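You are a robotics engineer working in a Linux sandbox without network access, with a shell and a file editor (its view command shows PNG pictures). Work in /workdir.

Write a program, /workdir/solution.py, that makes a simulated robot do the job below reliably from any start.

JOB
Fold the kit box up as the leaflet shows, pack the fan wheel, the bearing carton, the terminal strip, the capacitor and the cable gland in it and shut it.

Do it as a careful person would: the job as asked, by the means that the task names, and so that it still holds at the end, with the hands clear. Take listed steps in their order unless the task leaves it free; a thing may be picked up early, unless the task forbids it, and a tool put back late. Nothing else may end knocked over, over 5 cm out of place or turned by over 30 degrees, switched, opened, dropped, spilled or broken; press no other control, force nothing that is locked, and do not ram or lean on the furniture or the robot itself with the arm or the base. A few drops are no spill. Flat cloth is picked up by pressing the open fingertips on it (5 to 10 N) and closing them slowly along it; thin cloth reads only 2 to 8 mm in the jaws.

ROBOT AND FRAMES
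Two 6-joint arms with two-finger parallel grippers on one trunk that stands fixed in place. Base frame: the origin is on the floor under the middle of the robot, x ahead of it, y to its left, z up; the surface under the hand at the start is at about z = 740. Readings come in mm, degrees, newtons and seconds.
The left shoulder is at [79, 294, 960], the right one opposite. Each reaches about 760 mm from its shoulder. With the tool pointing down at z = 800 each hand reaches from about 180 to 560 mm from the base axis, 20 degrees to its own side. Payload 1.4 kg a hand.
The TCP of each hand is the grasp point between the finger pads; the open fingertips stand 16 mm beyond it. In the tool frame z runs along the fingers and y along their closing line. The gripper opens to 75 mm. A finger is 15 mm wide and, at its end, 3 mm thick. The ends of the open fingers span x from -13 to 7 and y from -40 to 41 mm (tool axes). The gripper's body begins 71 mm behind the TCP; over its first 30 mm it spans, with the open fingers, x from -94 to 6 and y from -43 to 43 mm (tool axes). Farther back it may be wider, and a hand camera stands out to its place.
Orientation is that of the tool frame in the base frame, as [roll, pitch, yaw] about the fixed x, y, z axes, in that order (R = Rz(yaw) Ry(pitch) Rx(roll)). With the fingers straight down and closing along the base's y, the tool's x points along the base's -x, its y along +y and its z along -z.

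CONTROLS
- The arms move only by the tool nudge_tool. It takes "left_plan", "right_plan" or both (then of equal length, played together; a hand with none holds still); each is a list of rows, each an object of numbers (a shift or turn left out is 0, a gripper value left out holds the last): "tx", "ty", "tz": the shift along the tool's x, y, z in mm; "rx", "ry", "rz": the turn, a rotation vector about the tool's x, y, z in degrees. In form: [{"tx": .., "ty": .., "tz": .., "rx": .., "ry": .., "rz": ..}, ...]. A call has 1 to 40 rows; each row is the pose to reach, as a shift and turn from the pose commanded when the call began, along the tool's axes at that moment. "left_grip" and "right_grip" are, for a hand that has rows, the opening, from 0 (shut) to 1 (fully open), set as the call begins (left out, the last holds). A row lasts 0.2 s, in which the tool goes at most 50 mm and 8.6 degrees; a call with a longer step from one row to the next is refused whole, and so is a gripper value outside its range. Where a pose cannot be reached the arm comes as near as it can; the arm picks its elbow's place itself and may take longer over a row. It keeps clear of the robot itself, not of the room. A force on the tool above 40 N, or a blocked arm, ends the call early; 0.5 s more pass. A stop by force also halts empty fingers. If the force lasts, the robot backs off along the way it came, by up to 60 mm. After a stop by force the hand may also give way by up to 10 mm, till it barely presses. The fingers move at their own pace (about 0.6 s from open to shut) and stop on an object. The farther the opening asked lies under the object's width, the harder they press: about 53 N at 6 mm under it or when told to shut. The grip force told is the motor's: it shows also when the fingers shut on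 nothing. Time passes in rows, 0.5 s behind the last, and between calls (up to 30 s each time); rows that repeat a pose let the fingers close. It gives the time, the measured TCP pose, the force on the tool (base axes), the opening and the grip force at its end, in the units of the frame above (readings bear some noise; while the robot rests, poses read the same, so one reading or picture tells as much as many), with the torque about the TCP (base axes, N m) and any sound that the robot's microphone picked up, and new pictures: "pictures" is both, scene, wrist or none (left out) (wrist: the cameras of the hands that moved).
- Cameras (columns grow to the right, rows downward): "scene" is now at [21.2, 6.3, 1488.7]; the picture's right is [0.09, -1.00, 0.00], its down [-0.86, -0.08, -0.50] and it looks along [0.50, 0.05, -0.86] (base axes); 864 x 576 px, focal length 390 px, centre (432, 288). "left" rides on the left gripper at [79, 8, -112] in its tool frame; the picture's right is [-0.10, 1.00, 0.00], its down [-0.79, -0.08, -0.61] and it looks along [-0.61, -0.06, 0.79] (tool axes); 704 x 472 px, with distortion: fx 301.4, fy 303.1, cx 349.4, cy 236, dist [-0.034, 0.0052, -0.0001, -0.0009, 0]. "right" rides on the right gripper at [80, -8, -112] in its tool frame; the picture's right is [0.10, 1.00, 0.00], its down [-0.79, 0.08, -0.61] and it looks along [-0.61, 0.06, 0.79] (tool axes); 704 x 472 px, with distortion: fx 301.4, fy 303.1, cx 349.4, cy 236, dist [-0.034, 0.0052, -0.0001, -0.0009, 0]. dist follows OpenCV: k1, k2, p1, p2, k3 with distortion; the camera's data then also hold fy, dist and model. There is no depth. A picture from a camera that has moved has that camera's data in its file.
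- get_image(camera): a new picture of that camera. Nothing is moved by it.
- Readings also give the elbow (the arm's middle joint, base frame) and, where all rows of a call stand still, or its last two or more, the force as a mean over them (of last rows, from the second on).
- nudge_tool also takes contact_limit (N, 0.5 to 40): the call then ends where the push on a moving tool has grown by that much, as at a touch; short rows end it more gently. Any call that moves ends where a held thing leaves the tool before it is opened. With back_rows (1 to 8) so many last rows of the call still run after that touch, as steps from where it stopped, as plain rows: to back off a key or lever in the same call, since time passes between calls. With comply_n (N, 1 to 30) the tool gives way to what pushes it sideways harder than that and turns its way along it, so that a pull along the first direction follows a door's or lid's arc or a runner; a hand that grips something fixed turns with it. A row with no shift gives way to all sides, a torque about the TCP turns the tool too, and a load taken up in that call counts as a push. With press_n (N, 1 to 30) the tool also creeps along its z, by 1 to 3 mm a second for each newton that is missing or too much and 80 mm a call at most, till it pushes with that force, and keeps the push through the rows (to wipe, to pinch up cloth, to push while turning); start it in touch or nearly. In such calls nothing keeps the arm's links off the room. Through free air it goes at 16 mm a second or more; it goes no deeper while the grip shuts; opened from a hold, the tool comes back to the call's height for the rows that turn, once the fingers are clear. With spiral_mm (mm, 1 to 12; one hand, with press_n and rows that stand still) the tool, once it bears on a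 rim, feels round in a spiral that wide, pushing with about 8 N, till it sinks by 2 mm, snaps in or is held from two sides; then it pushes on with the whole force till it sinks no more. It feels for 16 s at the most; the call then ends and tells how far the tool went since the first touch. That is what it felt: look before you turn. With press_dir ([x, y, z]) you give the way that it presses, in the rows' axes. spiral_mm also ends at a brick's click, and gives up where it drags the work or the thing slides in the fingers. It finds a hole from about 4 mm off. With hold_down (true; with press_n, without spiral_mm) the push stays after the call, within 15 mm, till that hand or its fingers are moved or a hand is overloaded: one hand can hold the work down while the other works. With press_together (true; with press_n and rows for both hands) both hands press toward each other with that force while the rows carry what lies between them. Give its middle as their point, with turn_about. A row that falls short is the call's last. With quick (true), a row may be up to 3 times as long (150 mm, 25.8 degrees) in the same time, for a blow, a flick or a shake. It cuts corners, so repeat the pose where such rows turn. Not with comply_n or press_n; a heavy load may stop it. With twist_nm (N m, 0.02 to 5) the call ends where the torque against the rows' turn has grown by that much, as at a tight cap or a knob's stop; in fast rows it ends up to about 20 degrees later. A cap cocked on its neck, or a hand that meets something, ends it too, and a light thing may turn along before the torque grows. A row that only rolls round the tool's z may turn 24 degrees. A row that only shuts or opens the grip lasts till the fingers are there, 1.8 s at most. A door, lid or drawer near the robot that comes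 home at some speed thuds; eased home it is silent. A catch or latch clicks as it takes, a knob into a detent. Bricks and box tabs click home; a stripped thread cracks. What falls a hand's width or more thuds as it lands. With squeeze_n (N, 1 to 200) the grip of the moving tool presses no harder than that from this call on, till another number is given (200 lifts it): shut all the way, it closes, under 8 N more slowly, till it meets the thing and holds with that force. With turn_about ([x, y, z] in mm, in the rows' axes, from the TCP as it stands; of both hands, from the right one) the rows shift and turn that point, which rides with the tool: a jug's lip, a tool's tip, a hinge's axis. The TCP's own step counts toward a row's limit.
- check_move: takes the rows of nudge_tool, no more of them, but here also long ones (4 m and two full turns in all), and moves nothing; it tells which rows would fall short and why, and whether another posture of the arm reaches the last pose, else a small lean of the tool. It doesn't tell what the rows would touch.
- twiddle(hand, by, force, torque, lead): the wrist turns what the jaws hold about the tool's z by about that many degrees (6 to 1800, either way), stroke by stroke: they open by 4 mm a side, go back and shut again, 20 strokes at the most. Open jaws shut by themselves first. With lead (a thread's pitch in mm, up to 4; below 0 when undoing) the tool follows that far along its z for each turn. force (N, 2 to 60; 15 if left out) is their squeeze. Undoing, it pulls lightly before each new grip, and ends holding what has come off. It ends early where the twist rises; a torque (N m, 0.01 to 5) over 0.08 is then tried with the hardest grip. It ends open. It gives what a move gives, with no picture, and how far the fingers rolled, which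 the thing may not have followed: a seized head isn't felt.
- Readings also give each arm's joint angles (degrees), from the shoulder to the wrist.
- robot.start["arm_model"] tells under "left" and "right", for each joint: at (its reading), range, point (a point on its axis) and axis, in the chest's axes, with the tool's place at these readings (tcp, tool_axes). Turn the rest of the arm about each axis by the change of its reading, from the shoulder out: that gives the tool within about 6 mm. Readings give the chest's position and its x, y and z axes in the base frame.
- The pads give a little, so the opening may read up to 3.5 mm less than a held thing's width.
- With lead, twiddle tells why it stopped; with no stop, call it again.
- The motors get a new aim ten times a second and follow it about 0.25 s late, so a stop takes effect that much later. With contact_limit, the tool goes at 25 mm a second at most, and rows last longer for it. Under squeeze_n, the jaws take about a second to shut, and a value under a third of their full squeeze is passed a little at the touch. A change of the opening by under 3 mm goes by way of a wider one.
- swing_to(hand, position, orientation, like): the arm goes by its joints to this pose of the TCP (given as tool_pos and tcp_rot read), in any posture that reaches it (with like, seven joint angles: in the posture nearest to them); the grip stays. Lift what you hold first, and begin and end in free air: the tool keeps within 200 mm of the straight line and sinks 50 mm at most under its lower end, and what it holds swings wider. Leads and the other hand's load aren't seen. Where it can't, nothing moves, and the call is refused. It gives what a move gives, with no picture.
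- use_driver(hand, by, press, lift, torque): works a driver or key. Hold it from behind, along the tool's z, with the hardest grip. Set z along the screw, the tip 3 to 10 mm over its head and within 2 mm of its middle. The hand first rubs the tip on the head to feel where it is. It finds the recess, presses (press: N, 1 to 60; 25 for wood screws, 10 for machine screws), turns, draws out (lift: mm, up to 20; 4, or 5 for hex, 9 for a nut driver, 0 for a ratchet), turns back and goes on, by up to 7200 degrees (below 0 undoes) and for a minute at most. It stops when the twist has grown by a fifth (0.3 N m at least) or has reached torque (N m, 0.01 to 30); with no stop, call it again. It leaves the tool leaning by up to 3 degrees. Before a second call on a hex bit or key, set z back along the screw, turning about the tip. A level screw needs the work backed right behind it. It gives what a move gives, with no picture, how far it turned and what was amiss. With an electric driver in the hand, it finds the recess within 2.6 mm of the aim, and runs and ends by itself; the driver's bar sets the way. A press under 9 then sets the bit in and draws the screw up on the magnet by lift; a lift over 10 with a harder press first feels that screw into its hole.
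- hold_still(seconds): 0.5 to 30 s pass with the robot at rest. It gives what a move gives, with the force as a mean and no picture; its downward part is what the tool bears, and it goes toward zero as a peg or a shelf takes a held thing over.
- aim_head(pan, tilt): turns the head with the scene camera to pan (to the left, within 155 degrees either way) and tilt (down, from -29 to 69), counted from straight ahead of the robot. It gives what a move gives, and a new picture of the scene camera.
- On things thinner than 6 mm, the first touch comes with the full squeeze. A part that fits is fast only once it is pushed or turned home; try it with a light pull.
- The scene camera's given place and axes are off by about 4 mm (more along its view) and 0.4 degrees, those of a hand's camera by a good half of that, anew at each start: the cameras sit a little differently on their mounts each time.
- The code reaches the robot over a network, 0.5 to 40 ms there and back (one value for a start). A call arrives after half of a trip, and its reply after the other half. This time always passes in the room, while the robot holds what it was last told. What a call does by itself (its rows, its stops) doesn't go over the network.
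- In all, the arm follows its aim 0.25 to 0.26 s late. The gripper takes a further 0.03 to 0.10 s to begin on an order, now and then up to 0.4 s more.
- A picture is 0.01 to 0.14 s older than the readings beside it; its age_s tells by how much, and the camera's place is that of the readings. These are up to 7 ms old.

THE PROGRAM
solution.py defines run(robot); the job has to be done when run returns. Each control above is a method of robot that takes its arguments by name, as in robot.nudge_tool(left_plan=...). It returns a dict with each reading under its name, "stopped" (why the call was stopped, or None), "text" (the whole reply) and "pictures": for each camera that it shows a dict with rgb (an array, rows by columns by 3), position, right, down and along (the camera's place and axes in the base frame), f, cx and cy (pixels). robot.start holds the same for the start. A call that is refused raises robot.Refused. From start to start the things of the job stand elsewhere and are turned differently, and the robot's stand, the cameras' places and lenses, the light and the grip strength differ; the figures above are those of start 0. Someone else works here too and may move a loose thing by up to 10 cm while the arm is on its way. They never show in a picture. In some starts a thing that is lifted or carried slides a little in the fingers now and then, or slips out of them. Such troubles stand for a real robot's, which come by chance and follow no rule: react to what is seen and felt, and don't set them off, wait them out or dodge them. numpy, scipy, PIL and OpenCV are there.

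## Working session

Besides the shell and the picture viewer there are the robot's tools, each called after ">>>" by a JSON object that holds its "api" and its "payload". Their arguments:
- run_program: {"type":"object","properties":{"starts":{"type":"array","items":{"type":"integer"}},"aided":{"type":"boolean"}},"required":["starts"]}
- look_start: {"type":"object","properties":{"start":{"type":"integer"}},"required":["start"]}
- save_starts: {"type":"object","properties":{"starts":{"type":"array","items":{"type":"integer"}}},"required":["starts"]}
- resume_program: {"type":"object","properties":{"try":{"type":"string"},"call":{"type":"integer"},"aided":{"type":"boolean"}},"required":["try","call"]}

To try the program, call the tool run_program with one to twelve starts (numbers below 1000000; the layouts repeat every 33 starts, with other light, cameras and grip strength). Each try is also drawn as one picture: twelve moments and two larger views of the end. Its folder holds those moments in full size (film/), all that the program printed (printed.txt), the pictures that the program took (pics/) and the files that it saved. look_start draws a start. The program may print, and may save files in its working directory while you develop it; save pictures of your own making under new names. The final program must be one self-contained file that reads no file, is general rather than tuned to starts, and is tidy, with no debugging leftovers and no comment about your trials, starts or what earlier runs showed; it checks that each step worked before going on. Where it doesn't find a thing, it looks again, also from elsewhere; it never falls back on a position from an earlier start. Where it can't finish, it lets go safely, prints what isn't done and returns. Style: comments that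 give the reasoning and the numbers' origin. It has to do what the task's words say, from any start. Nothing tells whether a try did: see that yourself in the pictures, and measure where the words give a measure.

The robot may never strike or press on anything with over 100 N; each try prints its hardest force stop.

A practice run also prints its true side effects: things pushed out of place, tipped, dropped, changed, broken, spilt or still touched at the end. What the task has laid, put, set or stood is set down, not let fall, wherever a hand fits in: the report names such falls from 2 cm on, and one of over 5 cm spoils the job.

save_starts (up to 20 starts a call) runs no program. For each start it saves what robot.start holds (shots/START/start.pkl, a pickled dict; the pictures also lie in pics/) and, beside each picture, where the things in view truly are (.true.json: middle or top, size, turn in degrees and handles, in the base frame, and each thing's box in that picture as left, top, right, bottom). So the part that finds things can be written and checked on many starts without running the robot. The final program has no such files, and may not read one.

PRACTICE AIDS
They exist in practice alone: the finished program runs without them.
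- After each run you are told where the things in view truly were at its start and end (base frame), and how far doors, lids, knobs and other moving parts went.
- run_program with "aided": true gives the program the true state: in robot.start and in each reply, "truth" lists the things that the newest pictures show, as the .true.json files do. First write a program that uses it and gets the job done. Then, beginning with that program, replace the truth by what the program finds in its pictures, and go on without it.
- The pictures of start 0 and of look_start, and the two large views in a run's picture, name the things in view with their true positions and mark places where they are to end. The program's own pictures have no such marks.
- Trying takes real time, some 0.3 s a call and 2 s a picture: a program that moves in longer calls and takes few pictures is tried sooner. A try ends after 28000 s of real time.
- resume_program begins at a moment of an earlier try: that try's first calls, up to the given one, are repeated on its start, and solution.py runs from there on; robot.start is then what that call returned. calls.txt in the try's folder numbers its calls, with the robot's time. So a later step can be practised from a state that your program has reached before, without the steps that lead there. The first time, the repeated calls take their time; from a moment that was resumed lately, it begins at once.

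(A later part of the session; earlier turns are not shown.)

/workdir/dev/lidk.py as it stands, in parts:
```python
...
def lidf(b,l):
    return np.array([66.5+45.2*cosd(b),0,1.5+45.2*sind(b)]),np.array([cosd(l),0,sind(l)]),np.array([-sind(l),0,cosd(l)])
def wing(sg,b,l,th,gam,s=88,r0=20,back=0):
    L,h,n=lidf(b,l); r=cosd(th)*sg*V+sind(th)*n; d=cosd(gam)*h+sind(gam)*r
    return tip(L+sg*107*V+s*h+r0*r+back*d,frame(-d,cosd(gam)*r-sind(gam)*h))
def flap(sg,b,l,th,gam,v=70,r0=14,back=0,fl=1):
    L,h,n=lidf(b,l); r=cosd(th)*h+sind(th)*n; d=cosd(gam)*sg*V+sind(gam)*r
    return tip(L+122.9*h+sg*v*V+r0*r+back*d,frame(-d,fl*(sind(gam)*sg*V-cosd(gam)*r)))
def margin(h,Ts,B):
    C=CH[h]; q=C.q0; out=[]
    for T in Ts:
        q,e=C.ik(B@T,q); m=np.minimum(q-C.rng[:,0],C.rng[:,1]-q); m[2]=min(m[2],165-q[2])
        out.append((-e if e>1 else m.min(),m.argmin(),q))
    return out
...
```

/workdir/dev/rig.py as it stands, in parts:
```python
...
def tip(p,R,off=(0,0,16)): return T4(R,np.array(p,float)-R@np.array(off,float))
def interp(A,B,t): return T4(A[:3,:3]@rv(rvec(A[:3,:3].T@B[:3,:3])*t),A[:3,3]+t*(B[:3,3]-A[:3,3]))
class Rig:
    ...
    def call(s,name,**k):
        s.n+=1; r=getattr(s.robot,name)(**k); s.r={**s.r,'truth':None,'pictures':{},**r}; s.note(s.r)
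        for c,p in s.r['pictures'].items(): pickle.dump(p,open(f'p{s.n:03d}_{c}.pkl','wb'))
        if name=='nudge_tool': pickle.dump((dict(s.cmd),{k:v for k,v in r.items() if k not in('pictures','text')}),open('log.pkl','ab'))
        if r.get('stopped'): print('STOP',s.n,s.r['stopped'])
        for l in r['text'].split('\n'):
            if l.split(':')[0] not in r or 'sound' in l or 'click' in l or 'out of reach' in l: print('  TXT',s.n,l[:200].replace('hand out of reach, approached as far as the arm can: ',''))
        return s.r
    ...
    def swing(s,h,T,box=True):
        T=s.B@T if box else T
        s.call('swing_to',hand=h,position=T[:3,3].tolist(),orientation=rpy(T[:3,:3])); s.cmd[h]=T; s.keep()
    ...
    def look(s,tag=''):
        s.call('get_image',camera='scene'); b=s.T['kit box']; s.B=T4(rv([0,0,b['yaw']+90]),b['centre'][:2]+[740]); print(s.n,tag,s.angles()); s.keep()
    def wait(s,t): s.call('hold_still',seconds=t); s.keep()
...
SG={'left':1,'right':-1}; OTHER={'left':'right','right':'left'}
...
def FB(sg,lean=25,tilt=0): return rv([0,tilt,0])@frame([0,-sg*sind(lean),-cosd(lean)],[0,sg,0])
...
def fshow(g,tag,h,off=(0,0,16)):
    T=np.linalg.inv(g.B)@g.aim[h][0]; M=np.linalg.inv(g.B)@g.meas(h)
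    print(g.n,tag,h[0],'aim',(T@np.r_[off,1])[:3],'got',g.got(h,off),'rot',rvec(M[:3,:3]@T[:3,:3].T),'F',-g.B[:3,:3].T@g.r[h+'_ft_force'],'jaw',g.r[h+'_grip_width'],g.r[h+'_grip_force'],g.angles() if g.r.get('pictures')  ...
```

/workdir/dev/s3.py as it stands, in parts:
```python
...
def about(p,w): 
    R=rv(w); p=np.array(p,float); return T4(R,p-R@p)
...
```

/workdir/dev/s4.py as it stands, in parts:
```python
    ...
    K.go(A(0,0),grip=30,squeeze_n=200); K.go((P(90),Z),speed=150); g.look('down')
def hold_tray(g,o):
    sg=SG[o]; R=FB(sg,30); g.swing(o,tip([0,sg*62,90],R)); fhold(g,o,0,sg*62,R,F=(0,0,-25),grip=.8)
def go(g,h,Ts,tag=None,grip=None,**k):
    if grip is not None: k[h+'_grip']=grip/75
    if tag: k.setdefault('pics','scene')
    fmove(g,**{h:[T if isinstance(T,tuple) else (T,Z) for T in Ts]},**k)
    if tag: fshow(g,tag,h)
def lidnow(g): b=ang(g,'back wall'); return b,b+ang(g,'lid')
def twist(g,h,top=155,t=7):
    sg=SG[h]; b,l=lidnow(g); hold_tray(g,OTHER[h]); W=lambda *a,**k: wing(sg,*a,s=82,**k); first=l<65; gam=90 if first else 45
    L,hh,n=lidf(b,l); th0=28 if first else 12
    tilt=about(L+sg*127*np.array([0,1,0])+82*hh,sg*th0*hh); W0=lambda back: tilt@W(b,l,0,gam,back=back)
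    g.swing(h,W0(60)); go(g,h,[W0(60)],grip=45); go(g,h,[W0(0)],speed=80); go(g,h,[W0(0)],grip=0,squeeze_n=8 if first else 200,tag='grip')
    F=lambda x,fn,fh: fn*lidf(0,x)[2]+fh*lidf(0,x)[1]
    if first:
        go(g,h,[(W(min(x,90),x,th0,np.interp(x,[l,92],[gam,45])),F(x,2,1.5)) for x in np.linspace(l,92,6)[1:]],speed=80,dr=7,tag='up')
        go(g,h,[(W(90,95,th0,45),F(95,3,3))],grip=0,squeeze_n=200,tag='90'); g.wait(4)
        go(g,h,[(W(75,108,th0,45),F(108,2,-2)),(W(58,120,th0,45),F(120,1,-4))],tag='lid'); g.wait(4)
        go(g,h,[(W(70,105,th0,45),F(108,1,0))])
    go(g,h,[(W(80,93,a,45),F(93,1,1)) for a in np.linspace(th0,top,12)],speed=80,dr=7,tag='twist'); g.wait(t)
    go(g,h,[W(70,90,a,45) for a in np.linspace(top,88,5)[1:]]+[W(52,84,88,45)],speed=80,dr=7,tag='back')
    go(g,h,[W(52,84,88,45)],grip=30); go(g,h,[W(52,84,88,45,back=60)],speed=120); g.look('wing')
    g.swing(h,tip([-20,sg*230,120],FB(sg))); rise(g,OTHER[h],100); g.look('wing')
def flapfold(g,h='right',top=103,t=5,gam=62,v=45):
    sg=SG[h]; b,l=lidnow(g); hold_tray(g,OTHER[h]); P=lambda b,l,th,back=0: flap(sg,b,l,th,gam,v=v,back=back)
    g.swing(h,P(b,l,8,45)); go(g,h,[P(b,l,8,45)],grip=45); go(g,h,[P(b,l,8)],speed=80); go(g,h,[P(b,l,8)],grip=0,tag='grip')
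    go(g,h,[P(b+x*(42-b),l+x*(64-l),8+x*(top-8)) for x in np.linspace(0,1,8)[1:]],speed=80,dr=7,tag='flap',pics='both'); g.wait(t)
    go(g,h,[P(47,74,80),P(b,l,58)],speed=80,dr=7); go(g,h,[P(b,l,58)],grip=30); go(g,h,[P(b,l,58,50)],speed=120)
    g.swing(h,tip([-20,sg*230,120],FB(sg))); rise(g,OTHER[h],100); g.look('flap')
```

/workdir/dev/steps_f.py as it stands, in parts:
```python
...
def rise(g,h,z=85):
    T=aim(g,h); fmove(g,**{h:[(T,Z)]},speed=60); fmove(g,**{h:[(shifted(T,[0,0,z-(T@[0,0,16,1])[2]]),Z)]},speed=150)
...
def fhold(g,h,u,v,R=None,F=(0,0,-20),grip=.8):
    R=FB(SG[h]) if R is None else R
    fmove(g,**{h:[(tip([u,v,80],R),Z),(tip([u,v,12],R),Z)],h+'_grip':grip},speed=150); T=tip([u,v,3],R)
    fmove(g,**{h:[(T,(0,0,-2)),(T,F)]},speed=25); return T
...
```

```bash
cd /workdir; sed -i 's/gam=62,v=45/gam=55,v=45/' dev/s4.py; cat > solution.py <<'E'
import sys; sys.path.insert(0,'/workdir/dev')
from s4 import *
def run(robot):
    g=Rig(robot,('060',161)); g.mute=('side','ear','front','inner','top'); g.look('resumed')
    assert ang(g,'back wall')>12
    g.swing('right',tip([60,-220,100],FB(-1,40))); twist(g,'right'); twist(g,'left'); flapfold(g)
E
```

```text
(no output)
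```

>>> {"api": "resume_program", "payload": {"try": "060_start2", "call": 161, "aided": true}}

```text
start 2: the program crashed; ended at 362 s after 29 calls; force stops 0; side effects: kit box is still touched; picture: runs/062_start2/film.png
truly, at the start (base frame, mm): kit box middle [417.0, -13.0, 741.0], turned -98.0 degrees; fan wheel middle [566.0, -423.0, 749.0], turned -169.0 degrees; kit box inside top [418.0, -13.0, 743.0], turned -98.0 degrees; bearing carton middle [265.0, 294.0, 748.0], turned 178.0 degrees; terminal strip middle [558.0, 206.0, 751.0], turned -131.0 degrees; capacitor middle [339.0, 214.0, 749.0], turned 88.0 degrees; cable gland middle [454.0, -399.0, 751.0], turned 80.0 degrees; kit box right front ear middle [307.0, -133.0, 741.0], turned to -0.0 degrees (shut 90.0, open 0.0); kit box left front ear middle [344.0, 132.0, 741.0], turned to -0.0 degrees (shut 90.0, open 0.0); kit box right side middle [398.0, -146.0, 741.0], turned to 0.0 degrees (shut 90.0, open 0.0); kit box front wall middle [328.0, -1.0, 741.0], turned to -0.0 degrees (shut 90.0, open 0.0); kit box wall top middle [303.0, 3.0, 741.0], turned to -0.0 degrees (shut 90.0, open 0.0); kit box inner wall middle [277.0, 6.0, 741.0], turned to -0.0 degrees (shut 90.0, open 0.0); kit box left side middle [435.0, 120.0, 741.0], turned to 0.0 degrees (shut 90.0, open 0.0); kit box right back ear middle [486.0, -158.0, 741.0], turned to 0.0 degrees (shut 90.0, open 0.0); kit box left back ear middle [523.0, 108.0, 741.0], turned to 0.0 degrees (shut 90.0, open 0.0)
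truly, at the end (base frame, mm): kit box middle [376.0, 24.0, 741.0], turned -100.0 degrees; fan wheel middle [566.0, -423.0, 749.0], turned -169.0 degrees; kit box inside top [377.0, 24.0, 743.0], turned -100.0 degrees; bearing carton middle [265.0, 294.0, 748.0], turned 178.0 degrees; capacitor middle [339.0, 214.0, 749.0], turned 88.0 degrees; kit box right side middle [356.0, -86.0, 764.0], turned to 88.7 degrees (shut 90.0, open 0.0); kit box right back ear middle [423.0, -72.0, 764.0], turned to 89.0 degrees (shut 90.0, open 0.0); kit box inner wall middle [317.0, 35.0, 766.0], turned to 98.4 degrees (shut 90.0, open 0.0); kit box left side middle [395.0, 135.0, 764.0], turned to 88.7 degrees (shut 90.0, open 0.0); kit box front wall middle [310.0, 36.0, 764.0], turned to 89.4 degrees (shut 90.0, open 0.0); kit box wall top middle [313.0, 36.0, 787.0], turned to 80.6 degrees (shut 90.0, open 0.0); kit box left front ear middle [328.0, 118.0, 765.0], turned to 89.6 degrees (shut 90.0, open 0.0); kit box left back ear middle [452.0, 99.0, 764.0], turned to 92.4 degrees (shut 90.0, open 0.0); kit box back wall middle [460.0, 9.0, 754.0], turned to 34.8 degrees (shut 90.0, open 0.0); kit box right lid wing middle [457.0, -101.0, 833.0], turned to 81.7 degrees (shut 90.0, open 0.0); kit box left lid wing middle [514.0, 125.0, 830.0], turned to 0.0 degrees (shut 90.0, open 0.0)
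truly, parts that move: kit box right front ear turns from 90 (shut) to 0 (open) degrees: -0 at the start, -0 to -0 on the way, -0 at the end; kit box left front ear turns from 90 (shut) to 0 (open) degrees: -0 at the start, -0 to 89.6 on the way, 89.6 at the end; kit box right side turns from 90 (shut) to 0 (open) degrees: 0 at the start, 0 to 88.7 on the way, 88.7 at the end; kit box front wall turns from 90 (shut) to 0 (open) degrees: -0 at the start, -0 to 89.4 on the way, 89.4 at the end; kit box wall top turns from 90 (shut) to 0 (open) degrees: -0 at the start, -0 to 80.6 on the way, 80.6 at the end; kit box inner wall turns from 90 (shut) to 0 (open) degrees: -0 at the start, -0 to 98.4 on the way, 98.4 at the end; kit box left side turns from 90 (shut) to 0 (open) degrees: 0 at the start, 0 to 88.7 on the way, 88.7 at the end; kit box right back ear turns from 90 (shut) to 0 (open) degrees: 0 at the start, 0 to 89.2 on the way, 89 at the end
162 resumed box(384,15,0) bw=14
170 grip r aim [ 189.8 -127.    32.6] got [ 189.1 -127.5   33.9] rot [ 0.5 -0.3  0. ] F [ 4.  -0.9 -0.1] jaw 2.6 57.1 box(384,15,0) bw=10 rlw=28
171 up r aim [  54.3 -124.7  128.3] got [  53.7 -129.4  123.6] rot [ 0.1  1.7 -1.5] F [-3.3  3.1  1. ] jaw 3.8 9.0 box(375,21,-6) bw=76 rlw=26
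172 90 r aim [  50.  -124.7  127.6] got [  39.6 -128.1  122. ] rot [ 1.3  4.5 -2.3] F [-3.2  3.2  0.6] jaw 2.3 58.0 box(370,26,-9) bw=72 rlw=25
174 lid r aim [  41.3 -124.7  106.2] got [  30.2 -130.5   88.5] rot [-1.3  4.5 -0.9] F [-0.1 -1.1 -3. ] jaw 2.1 58.0 box(369,27,-11) rlw=21
177 twist r aim [ 61.6 -88.9 127.5] got [ 33.1 -89.6 117.6] rot [-2.8  8.6  4.4] F [4.7 2.1 4.5] jaw 2.3 57.8 box(368,28,-13) l=25 rlw=139
179 back r aim [  83.  -107.7  120.8] got [  63.8 -114.1  106.1] rot [-0.7  4.4 -0.8] F [3.9 2.4 0.9] jaw 2.2 57.5 box(375,25,-10) bw=35 rlw=83
182 wing box(375,25,-10) bw=35 rlw=82
186 wing box(376,24,-10) bw=35 l=42
Traceback (most recent call last):
  File "solution.py", line 6, in run
    g.swing('right',tip([60,-220,100],FB(-1,40))); twist(g,'right'); twist(g,'left'); flapfold(g)
                                                                     ~~~~~^^^^^^^^^^
  File "/workdir/dev/s4.py", line 26, in twist
    g.swing(h,W0(60)); go(g,h,[W0(60)],grip=45); go(g,h,[W0(0)],speed=80); go(g,h,[W0(0)],grip=0,squeeze_n=8 if first else 200,tag='grip')
    ~~~~~~~^^^^^^^^^^
  File "/workdir/dev/rig.py", line 41, in swing
    s.call('swing_to',hand=h,position=T[:3,3].tolist(),orientation=rpy(T[:3,:3])); s.cmd[h]=T; s.keep()
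    ~~~~~~^^^^^^^^^^^^^^^^^^^^^^^^^^^^^^^^^^^^^^^^^^^^^^^^^^^^^^^^^^^^^^^^^^^^^^^
  File "/workdir/dev/rig.py", line 31, in call
    s.n+=1; r=getattr(s.robot,name)(**k); s.r={**s.r,'truth':None,'pictures':{},**r}; s.note(s.r)
              ~~~~~~~~~~~~~~~~~~~~~^^^^^
Refused: it found no way there; nothing moved
```

```bash
cd /workdir; python3 - <<'E'
s=open('dev/s4.py').read()
i=s.index('def twist'); j=s.index('def flapfold')
s=s[:i]+'''def twist(g,h,top=146,t=7):
    sg=SG[h]; o=OTHER[h]; b,l=lidnow(g); hold_tray(g,o); gam=90 if l<40 else 80; th0=28 if l<40 else 22
    Y=lambda y: about([0,-sg*62,0],[0,0,sg*y]); W=lambda *a,y=0,**k: Y(y)@wing(sg,*a,s=82,**k)
    L,hh,n=lidf(b,l); tilt=about(L+sg*127*np.array([0,1,0])+82*hh,sg*th0*hh); W0=lambda back: tilt@W(b,l,0,gam,back=back)
    g.swing(h,W0(60)); go(g,h,[W0(60)],grip=45); go(g,h,[W0(0)],speed=80); go(g,h,[W0(0)],grip=0,squeeze_n=8,tag='grip'); fshow(g,'  hold',o)
    F=lambda x,fn,fh: fn*lidf(0,x)[2]+fh*lidf(0,x)[1]
    go(g,h,[(W(min(x,90),x,th0,np.interp(x,[l,92],[gam,43]),y=np.interp(x,[l,92],[0,8])),F(x,2.5,2)) for x in np.linspace(l,92,6)[1:]],speed=80,dr=7,tag='up'); fshow(g,'  hold',o); g.wait(4)
    go(g,h,[(W(85,88,a,43,y=7),F(88,2,2)) for a in np.linspace(th0,top,12)],speed=80,dr=7,tag='twist',grip=0,squeeze_n=200); fshow(g,'  hold',o); g.wait(t)
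    go(g,h,[W(75,80,a,43,y=7) for a in np.linspace(top,88,5)[1:]]+[W(58,62,88,43,y=7)],speed=80,dr=7,tag='back')
    go(g,h,[W(58,62,88,43,y=7)],grip=30); go(g,h,[W(58,62,88,43,back=60,y=7)],speed=120)
    g.swing(h,tip([-20,sg*230,120],FB(sg))); rise(g,o,100); g.swing(o,tip([-20,-sg*230,120],FB(-sg))); g.look('wing')
'''+s[j:]
open('dev/s4.py','w').write(s)
E
cd dev; python3 - <<'E'
from lidk import *
for xc,yc in ((375,0),(345,0),(345,-50)):
  B=T4(None,[xc,yc,740]); f=lambda Ts:[int(m) for m,j,q in margin('right',Ts,B)]
  print(xc,yc,'w',f([wing(-1,52,56,22,80,s=82),wing(-1,52,56,22,80,s=82,back=60),wing(-1,58,62,88,43,s=82,back=60)]))
  for gam in (40,55):
   for th in (25,40):
    print(' ',gam,th,f([flap(-1,52,56,th,gam,50,back=45)]+[flap(-1,55,60,a,gam,50) for a in (th,70,105,120)]))
E
cd ..; cat > solution.py <<'E'
import sys; sys.path.insert(0,'/workdir/dev')
from s4 import *
def run(robot):
    g=Rig(robot,('060',161)); g.mute=('side','ear','front','inner','top'); g.look('resumed')
    assert ang(g,'back wall')>12
    g.swing('right',tip([60,-220,100],FB(-1,40))); twist(g,'right'); twist(g,'left')
E
```

```text
375 0 w [23, 19, 24]
  40 25 [-7, -372, -445, -509, -530]
  40 40 [36, 43, 47, 16, -35]
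  55 25 [-43, -2, -463, -512, -529]
  55 40 [23, 40, 49, 20, -36]
345 0 w [23, 19, 28]
  40 25 [11, 33, 41, 12, -70]
  40 40 [41, 44, 41, 12, -70]
  55 25 [-13, -388, -458, -500, -515]
  55 40 [30, 45, 45, 16, -67]
345 -50 w [19, 18, 31]
  40 25 [4, 26, 38, 10, -97]
  40 40 [34, 41, 38, 10, -97]
  55 25 [-70, 16, 40, 12, -108]
  55 40 [28, 44, 40, 12, -108]
```

>>> {"api": "resume_program", "payload": {"try": "060_start2", "call": 161, "aided": true}}

```text
start 2: the program ran to its end; ended at 395 s after 40 calls; force stops 0; side effects: none; picture: runs/063_start2/film.png
truly, at the start (base frame, mm): kit box middle [417.0, -13.0, 741.0], turned -98.0 degrees; fan wheel middle [566.0, -423.0, 749.0], turned -169.0 degrees; kit box inside top [418.0, -13.0, 743.0], turned -98.0 degrees; bearing carton middle [265.0, 294.0, 748.0], turned 178.0 degrees; terminal strip middle [558.0, 206.0, 751.0], turned -131.0 degrees; capacitor middle [339.0, 214.0, 749.0], turned 88.0 degrees; cable gland middle [454.0, -399.0, 751.0], turned 80.0 degrees; kit box right front ear middle [307.0, -133.0, 741.0], turned to -0.0 degrees (shut 90.0, open 0.0); kit box left front ear middle [344.0, 132.0, 741.0], turned to -0.0 degrees (shut 90.0, open 0.0); kit box right side middle [398.0, -146.0, 741.0], turned to 0.0 degrees (shut 90.0, open 0.0); kit box front wall middle [328.0, -1.0, 741.0], turned to -0.0 degrees (shut 90.0, open 0.0); kit box wall top middle [303.0, 3.0, 741.0], turned to -0.0 degrees (shut 90.0, open 0.0); kit box inner wall middle [277.0, 6.0, 741.0], turned to -0.0 degrees (shut 90.0, open 0.0); kit box left side middle [435.0, 120.0, 741.0], turned to 0.0 degrees (shut 90.0, open 0.0); kit box right back ear middle [486.0, -158.0,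 741.0], turned to 0.0 degrees (shut 90.0, open 0.0); kit box left back ear middle [523.0, 108.0, 741.0], turned to 0.0 degrees (shut 90.0, open 0.0)
truly, at the end (base frame, mm): kit box middle [363.0, 28.0, 741.0], turned -97.0 degrees; fan wheel middle [566.0, -423.0, 749.0], turned -169.0 degrees; kit box inside top [365.0, 28.0, 743.0], turned -97.0 degrees; bearing carton middle [265.0, 294.0, 748.0], turned 178.0 degrees; terminal strip middle [558.0, 206.0, 751.0], turned -131.0 degrees; capacitor middle [339.0, 214.0, 749.0], turned 88.0 degrees; kit box left side middle [376.0, 140.0, 764.0], turned to 88.7 degrees (shut 90.0, open 0.0); kit box right side middle [350.0, -83.0, 764.0], turned to 88.7 degrees (shut 90.0, open 0.0); kit box left lid wing middle [515.0, 123.0, 824.0], turned to 74.2 degrees (shut 90.0, open 0.0); kit box left back ear middle [435.0, 107.0, 764.0], turned to 92.4 degrees (shut 90.0, open 0.0); kit box left front ear middle [309.0, 118.0, 765.0], turned to 89.6 degrees (shut 90.0, open 0.0); kit box right back ear middle [416.0, -65.0, 764.0], turned to 89.0 degrees (shut 90.0, open 0.0); kit box right lid wing middle [490.0, -101.0, 823.0], turned to 64.7 degrees (shut 90.0, open 0.0); kit box wall top middle [300.0, 35.0, 787.0], turned to 80.6 degrees (shut 90.0, open 0.0); kit box inner wall middle [304.0, 35.0, 766.0], turned to 98.4 degrees (shut 90.0, open 0.0); kit box front wall middle [297.0, 36.0, 764.0], turned to 89.4 degrees (shut 90.0, open 0.0)
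truly, parts that move: kit box right front ear turns from 90 (shut) to 0 (open) degrees: -0 at the start, -0 to -0 on the way, -0 at the end; kit box left front ear turns from 90 (shut) to 0 (open) degrees: -0 at the start, -0 to 89.6 on the way, 89.6 at the end; kit box right side turns from 90 (shut) to 0 (open) degrees: 0 at the start, 0 to 88.7 on the way, 88.7 at the end; kit box front wall turns from 90 (shut) to 0 (open) degrees: -0 at the start, -0 to 89.4 on the way, 89.4 at the end; kit box wall top turns from 90 (shut) to 0 (open) degrees: -0 at the start, -0 to 80.6 on the way, 80.6 at the end; kit box inner wall turns from 90 (shut) to 0 (open) degrees: -0 at the start, -0 to 98.4 on the way, 98.4 at the end; kit box left side turns from 90 (shut) to 0 (open) degrees: 0 at the start, 0 to 88.7 on the way, 88.7 at the end; kit box right back ear turns from 90 (shut) to 0 (open) degrees: 0 at the start, 0 to 89.2 on the way, 89 at the end
162 resumed box(384,15,0) bw=14
170 grip r aim [ 189.8 -127.    32.6] got [ 189.1 -128.4   35.5] rot [ 0.3 -0.2  0.1] F [ 2.1 -0.4  0.3] jaw 2.8 11.2 box(385,15,0) bw=12 rlw=27
170   hold l aim [ 0. 62.  3.] got [-6.3 66.5  1.3] rot [ 1.6  0.5 -0.8] F [  3.2  -1.4 -25.8] jaw 60.1 0.0 box(385,15,0) bw=12 rlw=27
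171 up r aim [  27.7 -130.4  128.3] got [  25.  -130.   125.3] rot [ 0.9  1.6 -0.4] F [-1.5  1.4  1.7] jaw 4.0 7.6 box(364,27,-13) bw=77 rlw=26
171   hold l aim [ 0. 62.  3.] got [-11.3  71.1   0.9] rot [ 2.9  1.5 -0.8] F [  2.4  -0.7 -24.5] jaw 60.2 0.3 box(364,27,-13) bw=77 rlw=26
173 twist r aim [ 43.1 -96.9 128.9] got [ 20.4 -89.1 122.4] rot [-1.1  5.8  4.4] F [ 1.1 -4.   4. ] jaw 2.1 58.4 box(364,27,-13) bw=75 l=10 rlw=136
173   hold l aim [ 0. 62.  3.] got [-10.4  70.6   0.5] rot [ 2.8  1.2 -0.8] F [  3.3   1.4 -25.1] jaw 59.9 0.1 box(364,27,-13) bw=75 l=10 rlw=136
175 back r aim [  89.8 -120.   121.6] got [  73.1 -119.8  116.8] rot [ 0.1  3.5 -0.7] F [4.4 3.3 2.1] jaw 1.8 57.9 box(369,24,-12) bw=51 l=6.4 rlw=89
182 wing box(370,23,-11) rlw=80
189 grip l aim [173.  127.   71.1] got [170.7 129.2  70.6] rot [-0.3  0.4 -0.1] F [ 0.9  0.9 -0.6] jaw 2.9 29.5 box(371,23,-11) bw=33 llw=15
189   hold r aim [  0. -62.   3.] got [ -6.9 -71.3  -1.3] rot [-2.4  1.1  0.1] F [  1.7   0.3 -26.4] jaw 59.5 0.0 box(371,23,-11) bw=33 llw=15
190 up l aim [ 27.7 130.4 128.3] got [ 36.  137.5 131.4] rot [ 0.3 -1.5  1.2] F [-6.  -2.8  1.7] jaw 2.2 25.5 box(362,28,-7) bw=83 llw=34 rlw=65
190   hold r aim [  0. -62.   3.] got [-10.2 -67.5  -0.5] rot [-1.5  1.3  1.4] F [  2.7   1.2 -24.7] jaw 59.5 0.1 box(362,28,-7) bw=83 llw=34 rlw=65
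192 twist l aim [ 43.1  96.9 128.9] got [ 42.   87.1 132.9] rot [ 0.1  0.2 -2.9] F [1.1 3.1 1.1] jaw 2.7 57.8 box(362,28,-7) bw=79 l=5.1 llw=126
192   hold r aim [  0. -62.   3.] got [ -9.8 -67.4  -0.8] rot [-1.6  1.   1.3] F [  2.   -0.7 -24.5] jaw 59.8 0.0 box(362,28,-7) bw=79 l=5.1 llw=126
194 back l aim [ 89.8 120.  121.6] got [ 86.6 118.5 126.3] rot [ 0.6  0.2 -1.2] F [ 3.2  0.6 -0.7] jaw 1.9 57.8 box(362,28,-7) bw=53 l=7.6 llw=84
201 wing box(363,28,-7) llw=74 rlw=65
```

```bash
cd /workdir; python3 - <<'E'
s=open('dev/s4.py').read()
i=s.index('def hold_tray'); j=s.index('def go(')
s=s[:i]+'''def hold_tray(g,o,v=62,u=-22,G=12):
    sg=SG[o]; R=FB(sg,28); g.swing(o,tip([u,sg*v,90],R)); fhold(g,o,u,sg*v,R,F=(0,0,-25),grip=G/75)
def away(g,h): g.swing(h,tip([-20,SG[h]*230,120],FB(SG[h])))
def F(x,fn,fh): return fn*lidf(0,x)[2]+fh*lidf(0,x)[1]
'''+s[j:]
i=s.index('def twist')
s=s[:i]+'''def grip_wing(g,h,gam,th0,S):
    sg=SG[h]; b,l=lidnow(g); L,hh,n=lidf(b,l); tilt=about(L+sg*127*np.array([0,1,0])+82*hh,sg*th0*hh); W0=lambda back: tilt@wing(sg,b,l,0,gam,s=82,back=back)
    g.swing(h,W0(55)); go(g,h,[W0(55)],grip=50); go(g,h,[W0(0)],speed=80); go(g,h,[W0(0)],grip=0,squeeze_n=S,tag='grip'); return b,l
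def raise_lid(g,h='right'):
    sg=SG[h]; o=OTHER[h]; hold_tray(g,o,0,0,50); b,l=grip_wing(g,h,90,28,8); W=lambda b,l,th=24,**k: wing(sg,b,l,th,np.interp(l,[20,90],[90,70]),s=82,**k)
    go(g,h,[(W(min(x,90),x),F(x,3,2)) for x in np.linspace(l,96,6)[1:]],speed=80,dr=7,tag='up'); g.wait(8)
    go(g,h,[(W(75,78),F(78,1.5,0)),W(54,57)],speed=80,dr=7); go(g,h,[W(54,57)],grip=30); go(g,h,[W(54,57,back=55)],speed=120); away(g,h); rise(g,o,100); away(g,o); g.look('raised')
def twist(g,h,top=152,t=8,gam=48):
    sg=SG[h]; o=OTHER[h]; hold_tray(g,o); b,l=grip_wing(g,h,gam,38,200); W=lambda *a,**k: wing(sg,*a,gam,s=82,**k)
    go(g,h,[W(b+x*(74-b),l+x*(86-l),38+x*62) for x in np.linspace(0,1,7)[1:]],speed=80,dr=7,tag='100'); g.look()
    go(g,h,[W(74,86,a) for a in np.linspace(100,top,6)[1:]],speed=80,dr=7,tag='twist'); g.wait(t)
    go(g,h,[W(70,80,a) for a in np.linspace(top,88,5)[1:]]+[W(54,60,88)],speed=80,dr=7,tag='back')
    go(g,h,[W(54,60,88)],grip=30); go(g,h,[W(54,60,88,back=60)],speed=120)
    away(g,h); rise(g,o,100); away(g,o); g.look('wing')
def flapfold(g,h='right',top=108,t=8,gam=50,v=45):
    sg=SG[h]; o=OTHER[h]; b,l=lidnow(g); hold_tray(g,o); P=lambda b,l,th,back=0: flap(sg,b,l,th,gam,v=v,back=back)
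    L,hh,n=lidf(b,l); P0=lambda back: about(L+139*hh,[0,-36,0])@flap(sg,b,l,0,gam,v=v,r0=16,back=back)
    g.swing(h,P0(45)); go(g,h,[P0(45)],grip=50); go(g,h,[P0(0)],speed=80); go(g,h,[P0(0)],grip=0,tag='grip')
    go(g,h,[P(b,l,x) for x in np.linspace(36,top,7)[1:]],speed=80,dr=7,tag='flap',pics='both'); g.wait(t)
    go(g,h,[P(b,l,85),P(b,l,62)],speed=80,dr=7); go(g,h,[P(b,l,62)],grip=30); go(g,h,[P(b,l,62,50)],speed=120)
    away(g,h); rise(g,o,100); away(g,o); g.look('flap')
'''
open('dev/s4.py','w').write(s)
s=open('dev/rig.py').read()
s=s.replace("s.call('get_image',camera='scene'); b=","s.call('get_image',camera='scene'); b=")
open('dev/rig.py','w').write(s)
E
cat > solution.py <<'E'
import sys; sys.path.insert(0,'/workdir/dev')
from s4 import *
def run(robot):
    g=Rig(robot,('060',161)); g.mute=('side','ear','front','inner','top'); g.look('resumed')
    assert ang(g,'back wall')>12
    g.swing('right',tip([60,-220,100],FB(-1,40))); raise_lid(g); twist(g,'left'); twist(g,'right'); flapfold(g)
E
```

```text
(no output)
```

>>> {"api": "resume_program", "payload": {"try": "060_start2", "call": 161, "aided": true}}

```text
start 2: the program crashed; ended at 345 s after 23 calls; force stops 0; side effects: kit box is still touched; picture: runs/064_start2/film.png
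truly, at the start (base frame, mm): kit box middle [417.0, -13.0, 741.0], turned -98.0 degrees; fan wheel middle [566.0, -423.0, 749.0], turned -169.0 degrees; kit box inside top [418.0, -13.0, 743.0], turned -98.0 degrees; bearing carton middle [265.0, 294.0, 748.0], turned 178.0 degrees; terminal strip middle [558.0, 206.0, 751.0], turned -131.0 degrees; capacitor middle [339.0, 214.0, 749.0], turned 88.0 degrees; cable gland middle [454.0, -399.0, 751.0], turned 80.0 degrees; kit box right front ear middle [307.0, -133.0, 741.0], turned to -0.0 degrees (shut 90.0, open 0.0); kit box left front ear middle [344.0, 132.0, 741.0], turned to -0.0 degrees (shut 90.0, open 0.0); kit box right side middle [398.0, -146.0, 741.0], turned to 0.0 degrees (shut 90.0, open 0.0); kit box front wall middle [328.0, -1.0, 741.0], turned to -0.0 degrees (shut 90.0, open 0.0); kit box wall top middle [303.0, 3.0, 741.0], turned to -0.0 degrees (shut 90.0, open 0.0); kit box inner wall middle [277.0, 6.0, 741.0], turned to -0.0 degrees (shut 90.0, open 0.0); kit box left side middle [435.0, 120.0, 741.0], turned to 0.0 degrees (shut 90.0, open 0.0); kit box right back ear middle [486.0, -158.0, 741.0], turned to 0.0 degrees (shut 90.0, open 0.0); kit box left back ear middle [523.0, 108.0, 741.0], turned to 0.0 degrees (shut 90.0, open 0.0)
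truly, at the end (base frame, mm): kit box middle [379.0, 14.0, 741.0], turned -95.0 degrees; fan wheel middle [566.0, -423.0, 749.0], turned -169.0 degrees; kit box inside top [380.0, 14.0, 743.0], turned -95.0 degrees; bearing carton middle [265.0, 294.0, 748.0], turned 178.0 degrees; terminal strip middle [558.0, 206.0, 751.0], turned -131.0 degrees; capacitor middle [339.0, 214.0, 749.0], turned 88.0 degrees; kit box right side middle [369.0, -97.0, 764.0], turned to 88.7 degrees (shut 90.0, open 0.0); kit box inner wall middle [319.0, 20.0, 766.0], turned to 98.4 degrees (shut 90.0, open 0.0); kit box front wall middle [312.0, 20.0, 764.0], turned to 89.4 degrees (shut 90.0, open 0.0); kit box wall top middle [315.0, 20.0, 787.0], turned to 80.6 degrees (shut 90.0, open 0.0); kit box right back ear middle [434.0, -77.0, 764.0], turned to 89.1 degrees (shut 90.0, open 0.0); kit box back wall middle [463.0, 7.0, 755.0], turned to 35.6 degrees (shut 90.0, open 0.0); kit box left front ear middle [323.0, 103.0, 765.0], turned to 89.6 degrees (shut 90.0, open 0.0); kit box left side middle [388.0, 126.0, 764.0], turned to 88.7 degrees (shut 90.0, open 0.0); kit box left back ear middle [448.0, 95.0, 764.0], turned to 92.5 degrees (shut 90.0, open 0.0); kit box right lid wing middle [520.0, -122.0, 808.0], turned to 12.7 degrees (shut 90.0, open 0.0)
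truly, parts that move: kit box right front ear turns from 90 (shut) to 0 (open) degrees: -0 at the start, -0 to -0 on the way, -0 at the end; kit box left front ear turns from 90 (shut) to 0 (open) degrees: -0 at the start, -0 to 89.6 on the way, 89.6 at the end; kit box right side turns from 90 (shut) to 0 (open) degrees: 0 at the start, 0 to 88.7 on the way, 88.7 at the end; kit box front wall turns from 90 (shut) to 0 (open) degrees: -0 at the start, -0 to 89.4 on the way, 89.4 at the end; kit box wall top turns from 90 (shut) to 0 (open) degrees: -0 at the start, -0 to 80.6 on the way, 80.6 at the end; kit box inner wall turns from 90 (shut) to 0 (open) degrees: -0 at the start, -0 to 98.4 on the way, 98.4 at the end; kit box left side turns from 90 (shut) to 0 (open) degrees: 0 at the start, 0 to 88.7 on the way, 88.7 at the end; kit box right back ear turns from 90 (shut) to 0 (open) degrees: 0 at the start, 0 to 89.2 on the way, 89.1 at the end
162 resumed box(384,15,0) bw=14
170 grip r aim [ 189.9 -127.    32.4] got [ 189.5 -129.4   31.2] rot [-0.1 -0.3 -0. ] F [0.5 0.6 0. ] jaw 7.1 6.3 box(384,15,0) bw=13 rlw=13
171 up r aim [  49.8 -125.3  127.4] got [  56.  -130.6  124.2] rot [ 0.   1.9 -2.5] F [-5.4  0.4  1.1] jaw 3.7 10.5 box(378,14,-5) bw=79 l=7.8 rlw=26
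180 raised box(379,14,-5) rlw=13
Traceback (most recent call last):
  File "solution.py", line 6, in run
    g.swing('right',tip([60,-220,100],FB(-1,40))); raise_lid(g); twist(g,'left'); twist(g,'right'); flapfold(g)
                                                                 ~~~~~^^^^^^^^^^
  File "/workdir/dev/s4.py", line 32, in twist
    sg=SG[h]; o=OTHER[h]; hold_tray(g,o); b,l=grip_wing(g,h,gam,38,200); W=lambda *a,**k: wing(sg,*a,gam,s=82,**k)
                                              ~~~~~~~~~^^^^^^^^^^^^^^^^
  File "/workdir/dev/s4.py", line 26, in grip_wing
    g.swing(h,W0(55)); go(g,h,[W0(55)],grip=50); go(g,h,[W0(0)],speed=80); go(g,h,[W0(0)],grip=0,squeeze_n=S,tag='grip'); return b,l
    ~~~~~~~^^^^^^^^^^
  File "/workdir/dev/rig.py", line 41, in swing
    s.call('swing_to',hand=h,position=T[:3,3].tolist(),orientation=rpy(T[:3,:3])); s.cmd[h]=T; s.keep()
    ~~~~~~^^^^^^^^^^^^^^^^^^^^^^^^^^^^^^^^^^^^^^^^^^^^^^^^^^^^^^^^^^^^^^^^^^^^^^^
  File "/workdir/dev/rig.py", line 31, in call
    s.n+=1; r=getattr(s.robot,name)(**k); s.r={**s.r,'truth':None,'pictures':{},**r}; s.note(s.r)
              ~~~~~~~~~~~~~~~~~~~~~^^^^^
Refused: it found no way there; nothing moved
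```

```bash
cd /workdir; ls; ls dev; ls runs | tail -15; wc -l dev/*.py
```

```text
dev
pics
runs
shots
solution.py
start0
__pycache__
blank_med.png
cal24.pkl
cal3.pkl
feas.py
fing.py
flatfit.py
geom.py
kin.py
lg.py
lidk.py
mont.py
pin.py
rect.py
rig.py
s2.py
s3.py
s4.py
steps.py
steps_f.py
steps_old.py
survey.py
top.py
util.py
v.py
050_start2
051_start2
052_start2
053_start2
054_start2
055_start2
056_start2
057_start2
058_start2
059_start2
060_start2
061_start2
062_start2
063_start2
064_start2
   24 dev/feas.py
   16 dev/fing.py
   74 dev/flatfit.py
   22 dev/geom.py
   34 dev/kin.py
   14 dev/lg.py
   27 dev/lidk.py
    8 dev/mont.py
   99 dev/pin.py
   30 dev/rect.py
  120 dev/rig.py
  106 dev/s2.py
   26 dev/s3.py
   44 dev/s4.py
   52 dev/steps.py
   52 dev/steps_f.py
   75 dev/steps_old.py
   13 dev/survey.py
   18 dev/top.py
   18 dev/util.py
   19 dev/v.py
  891 total
```

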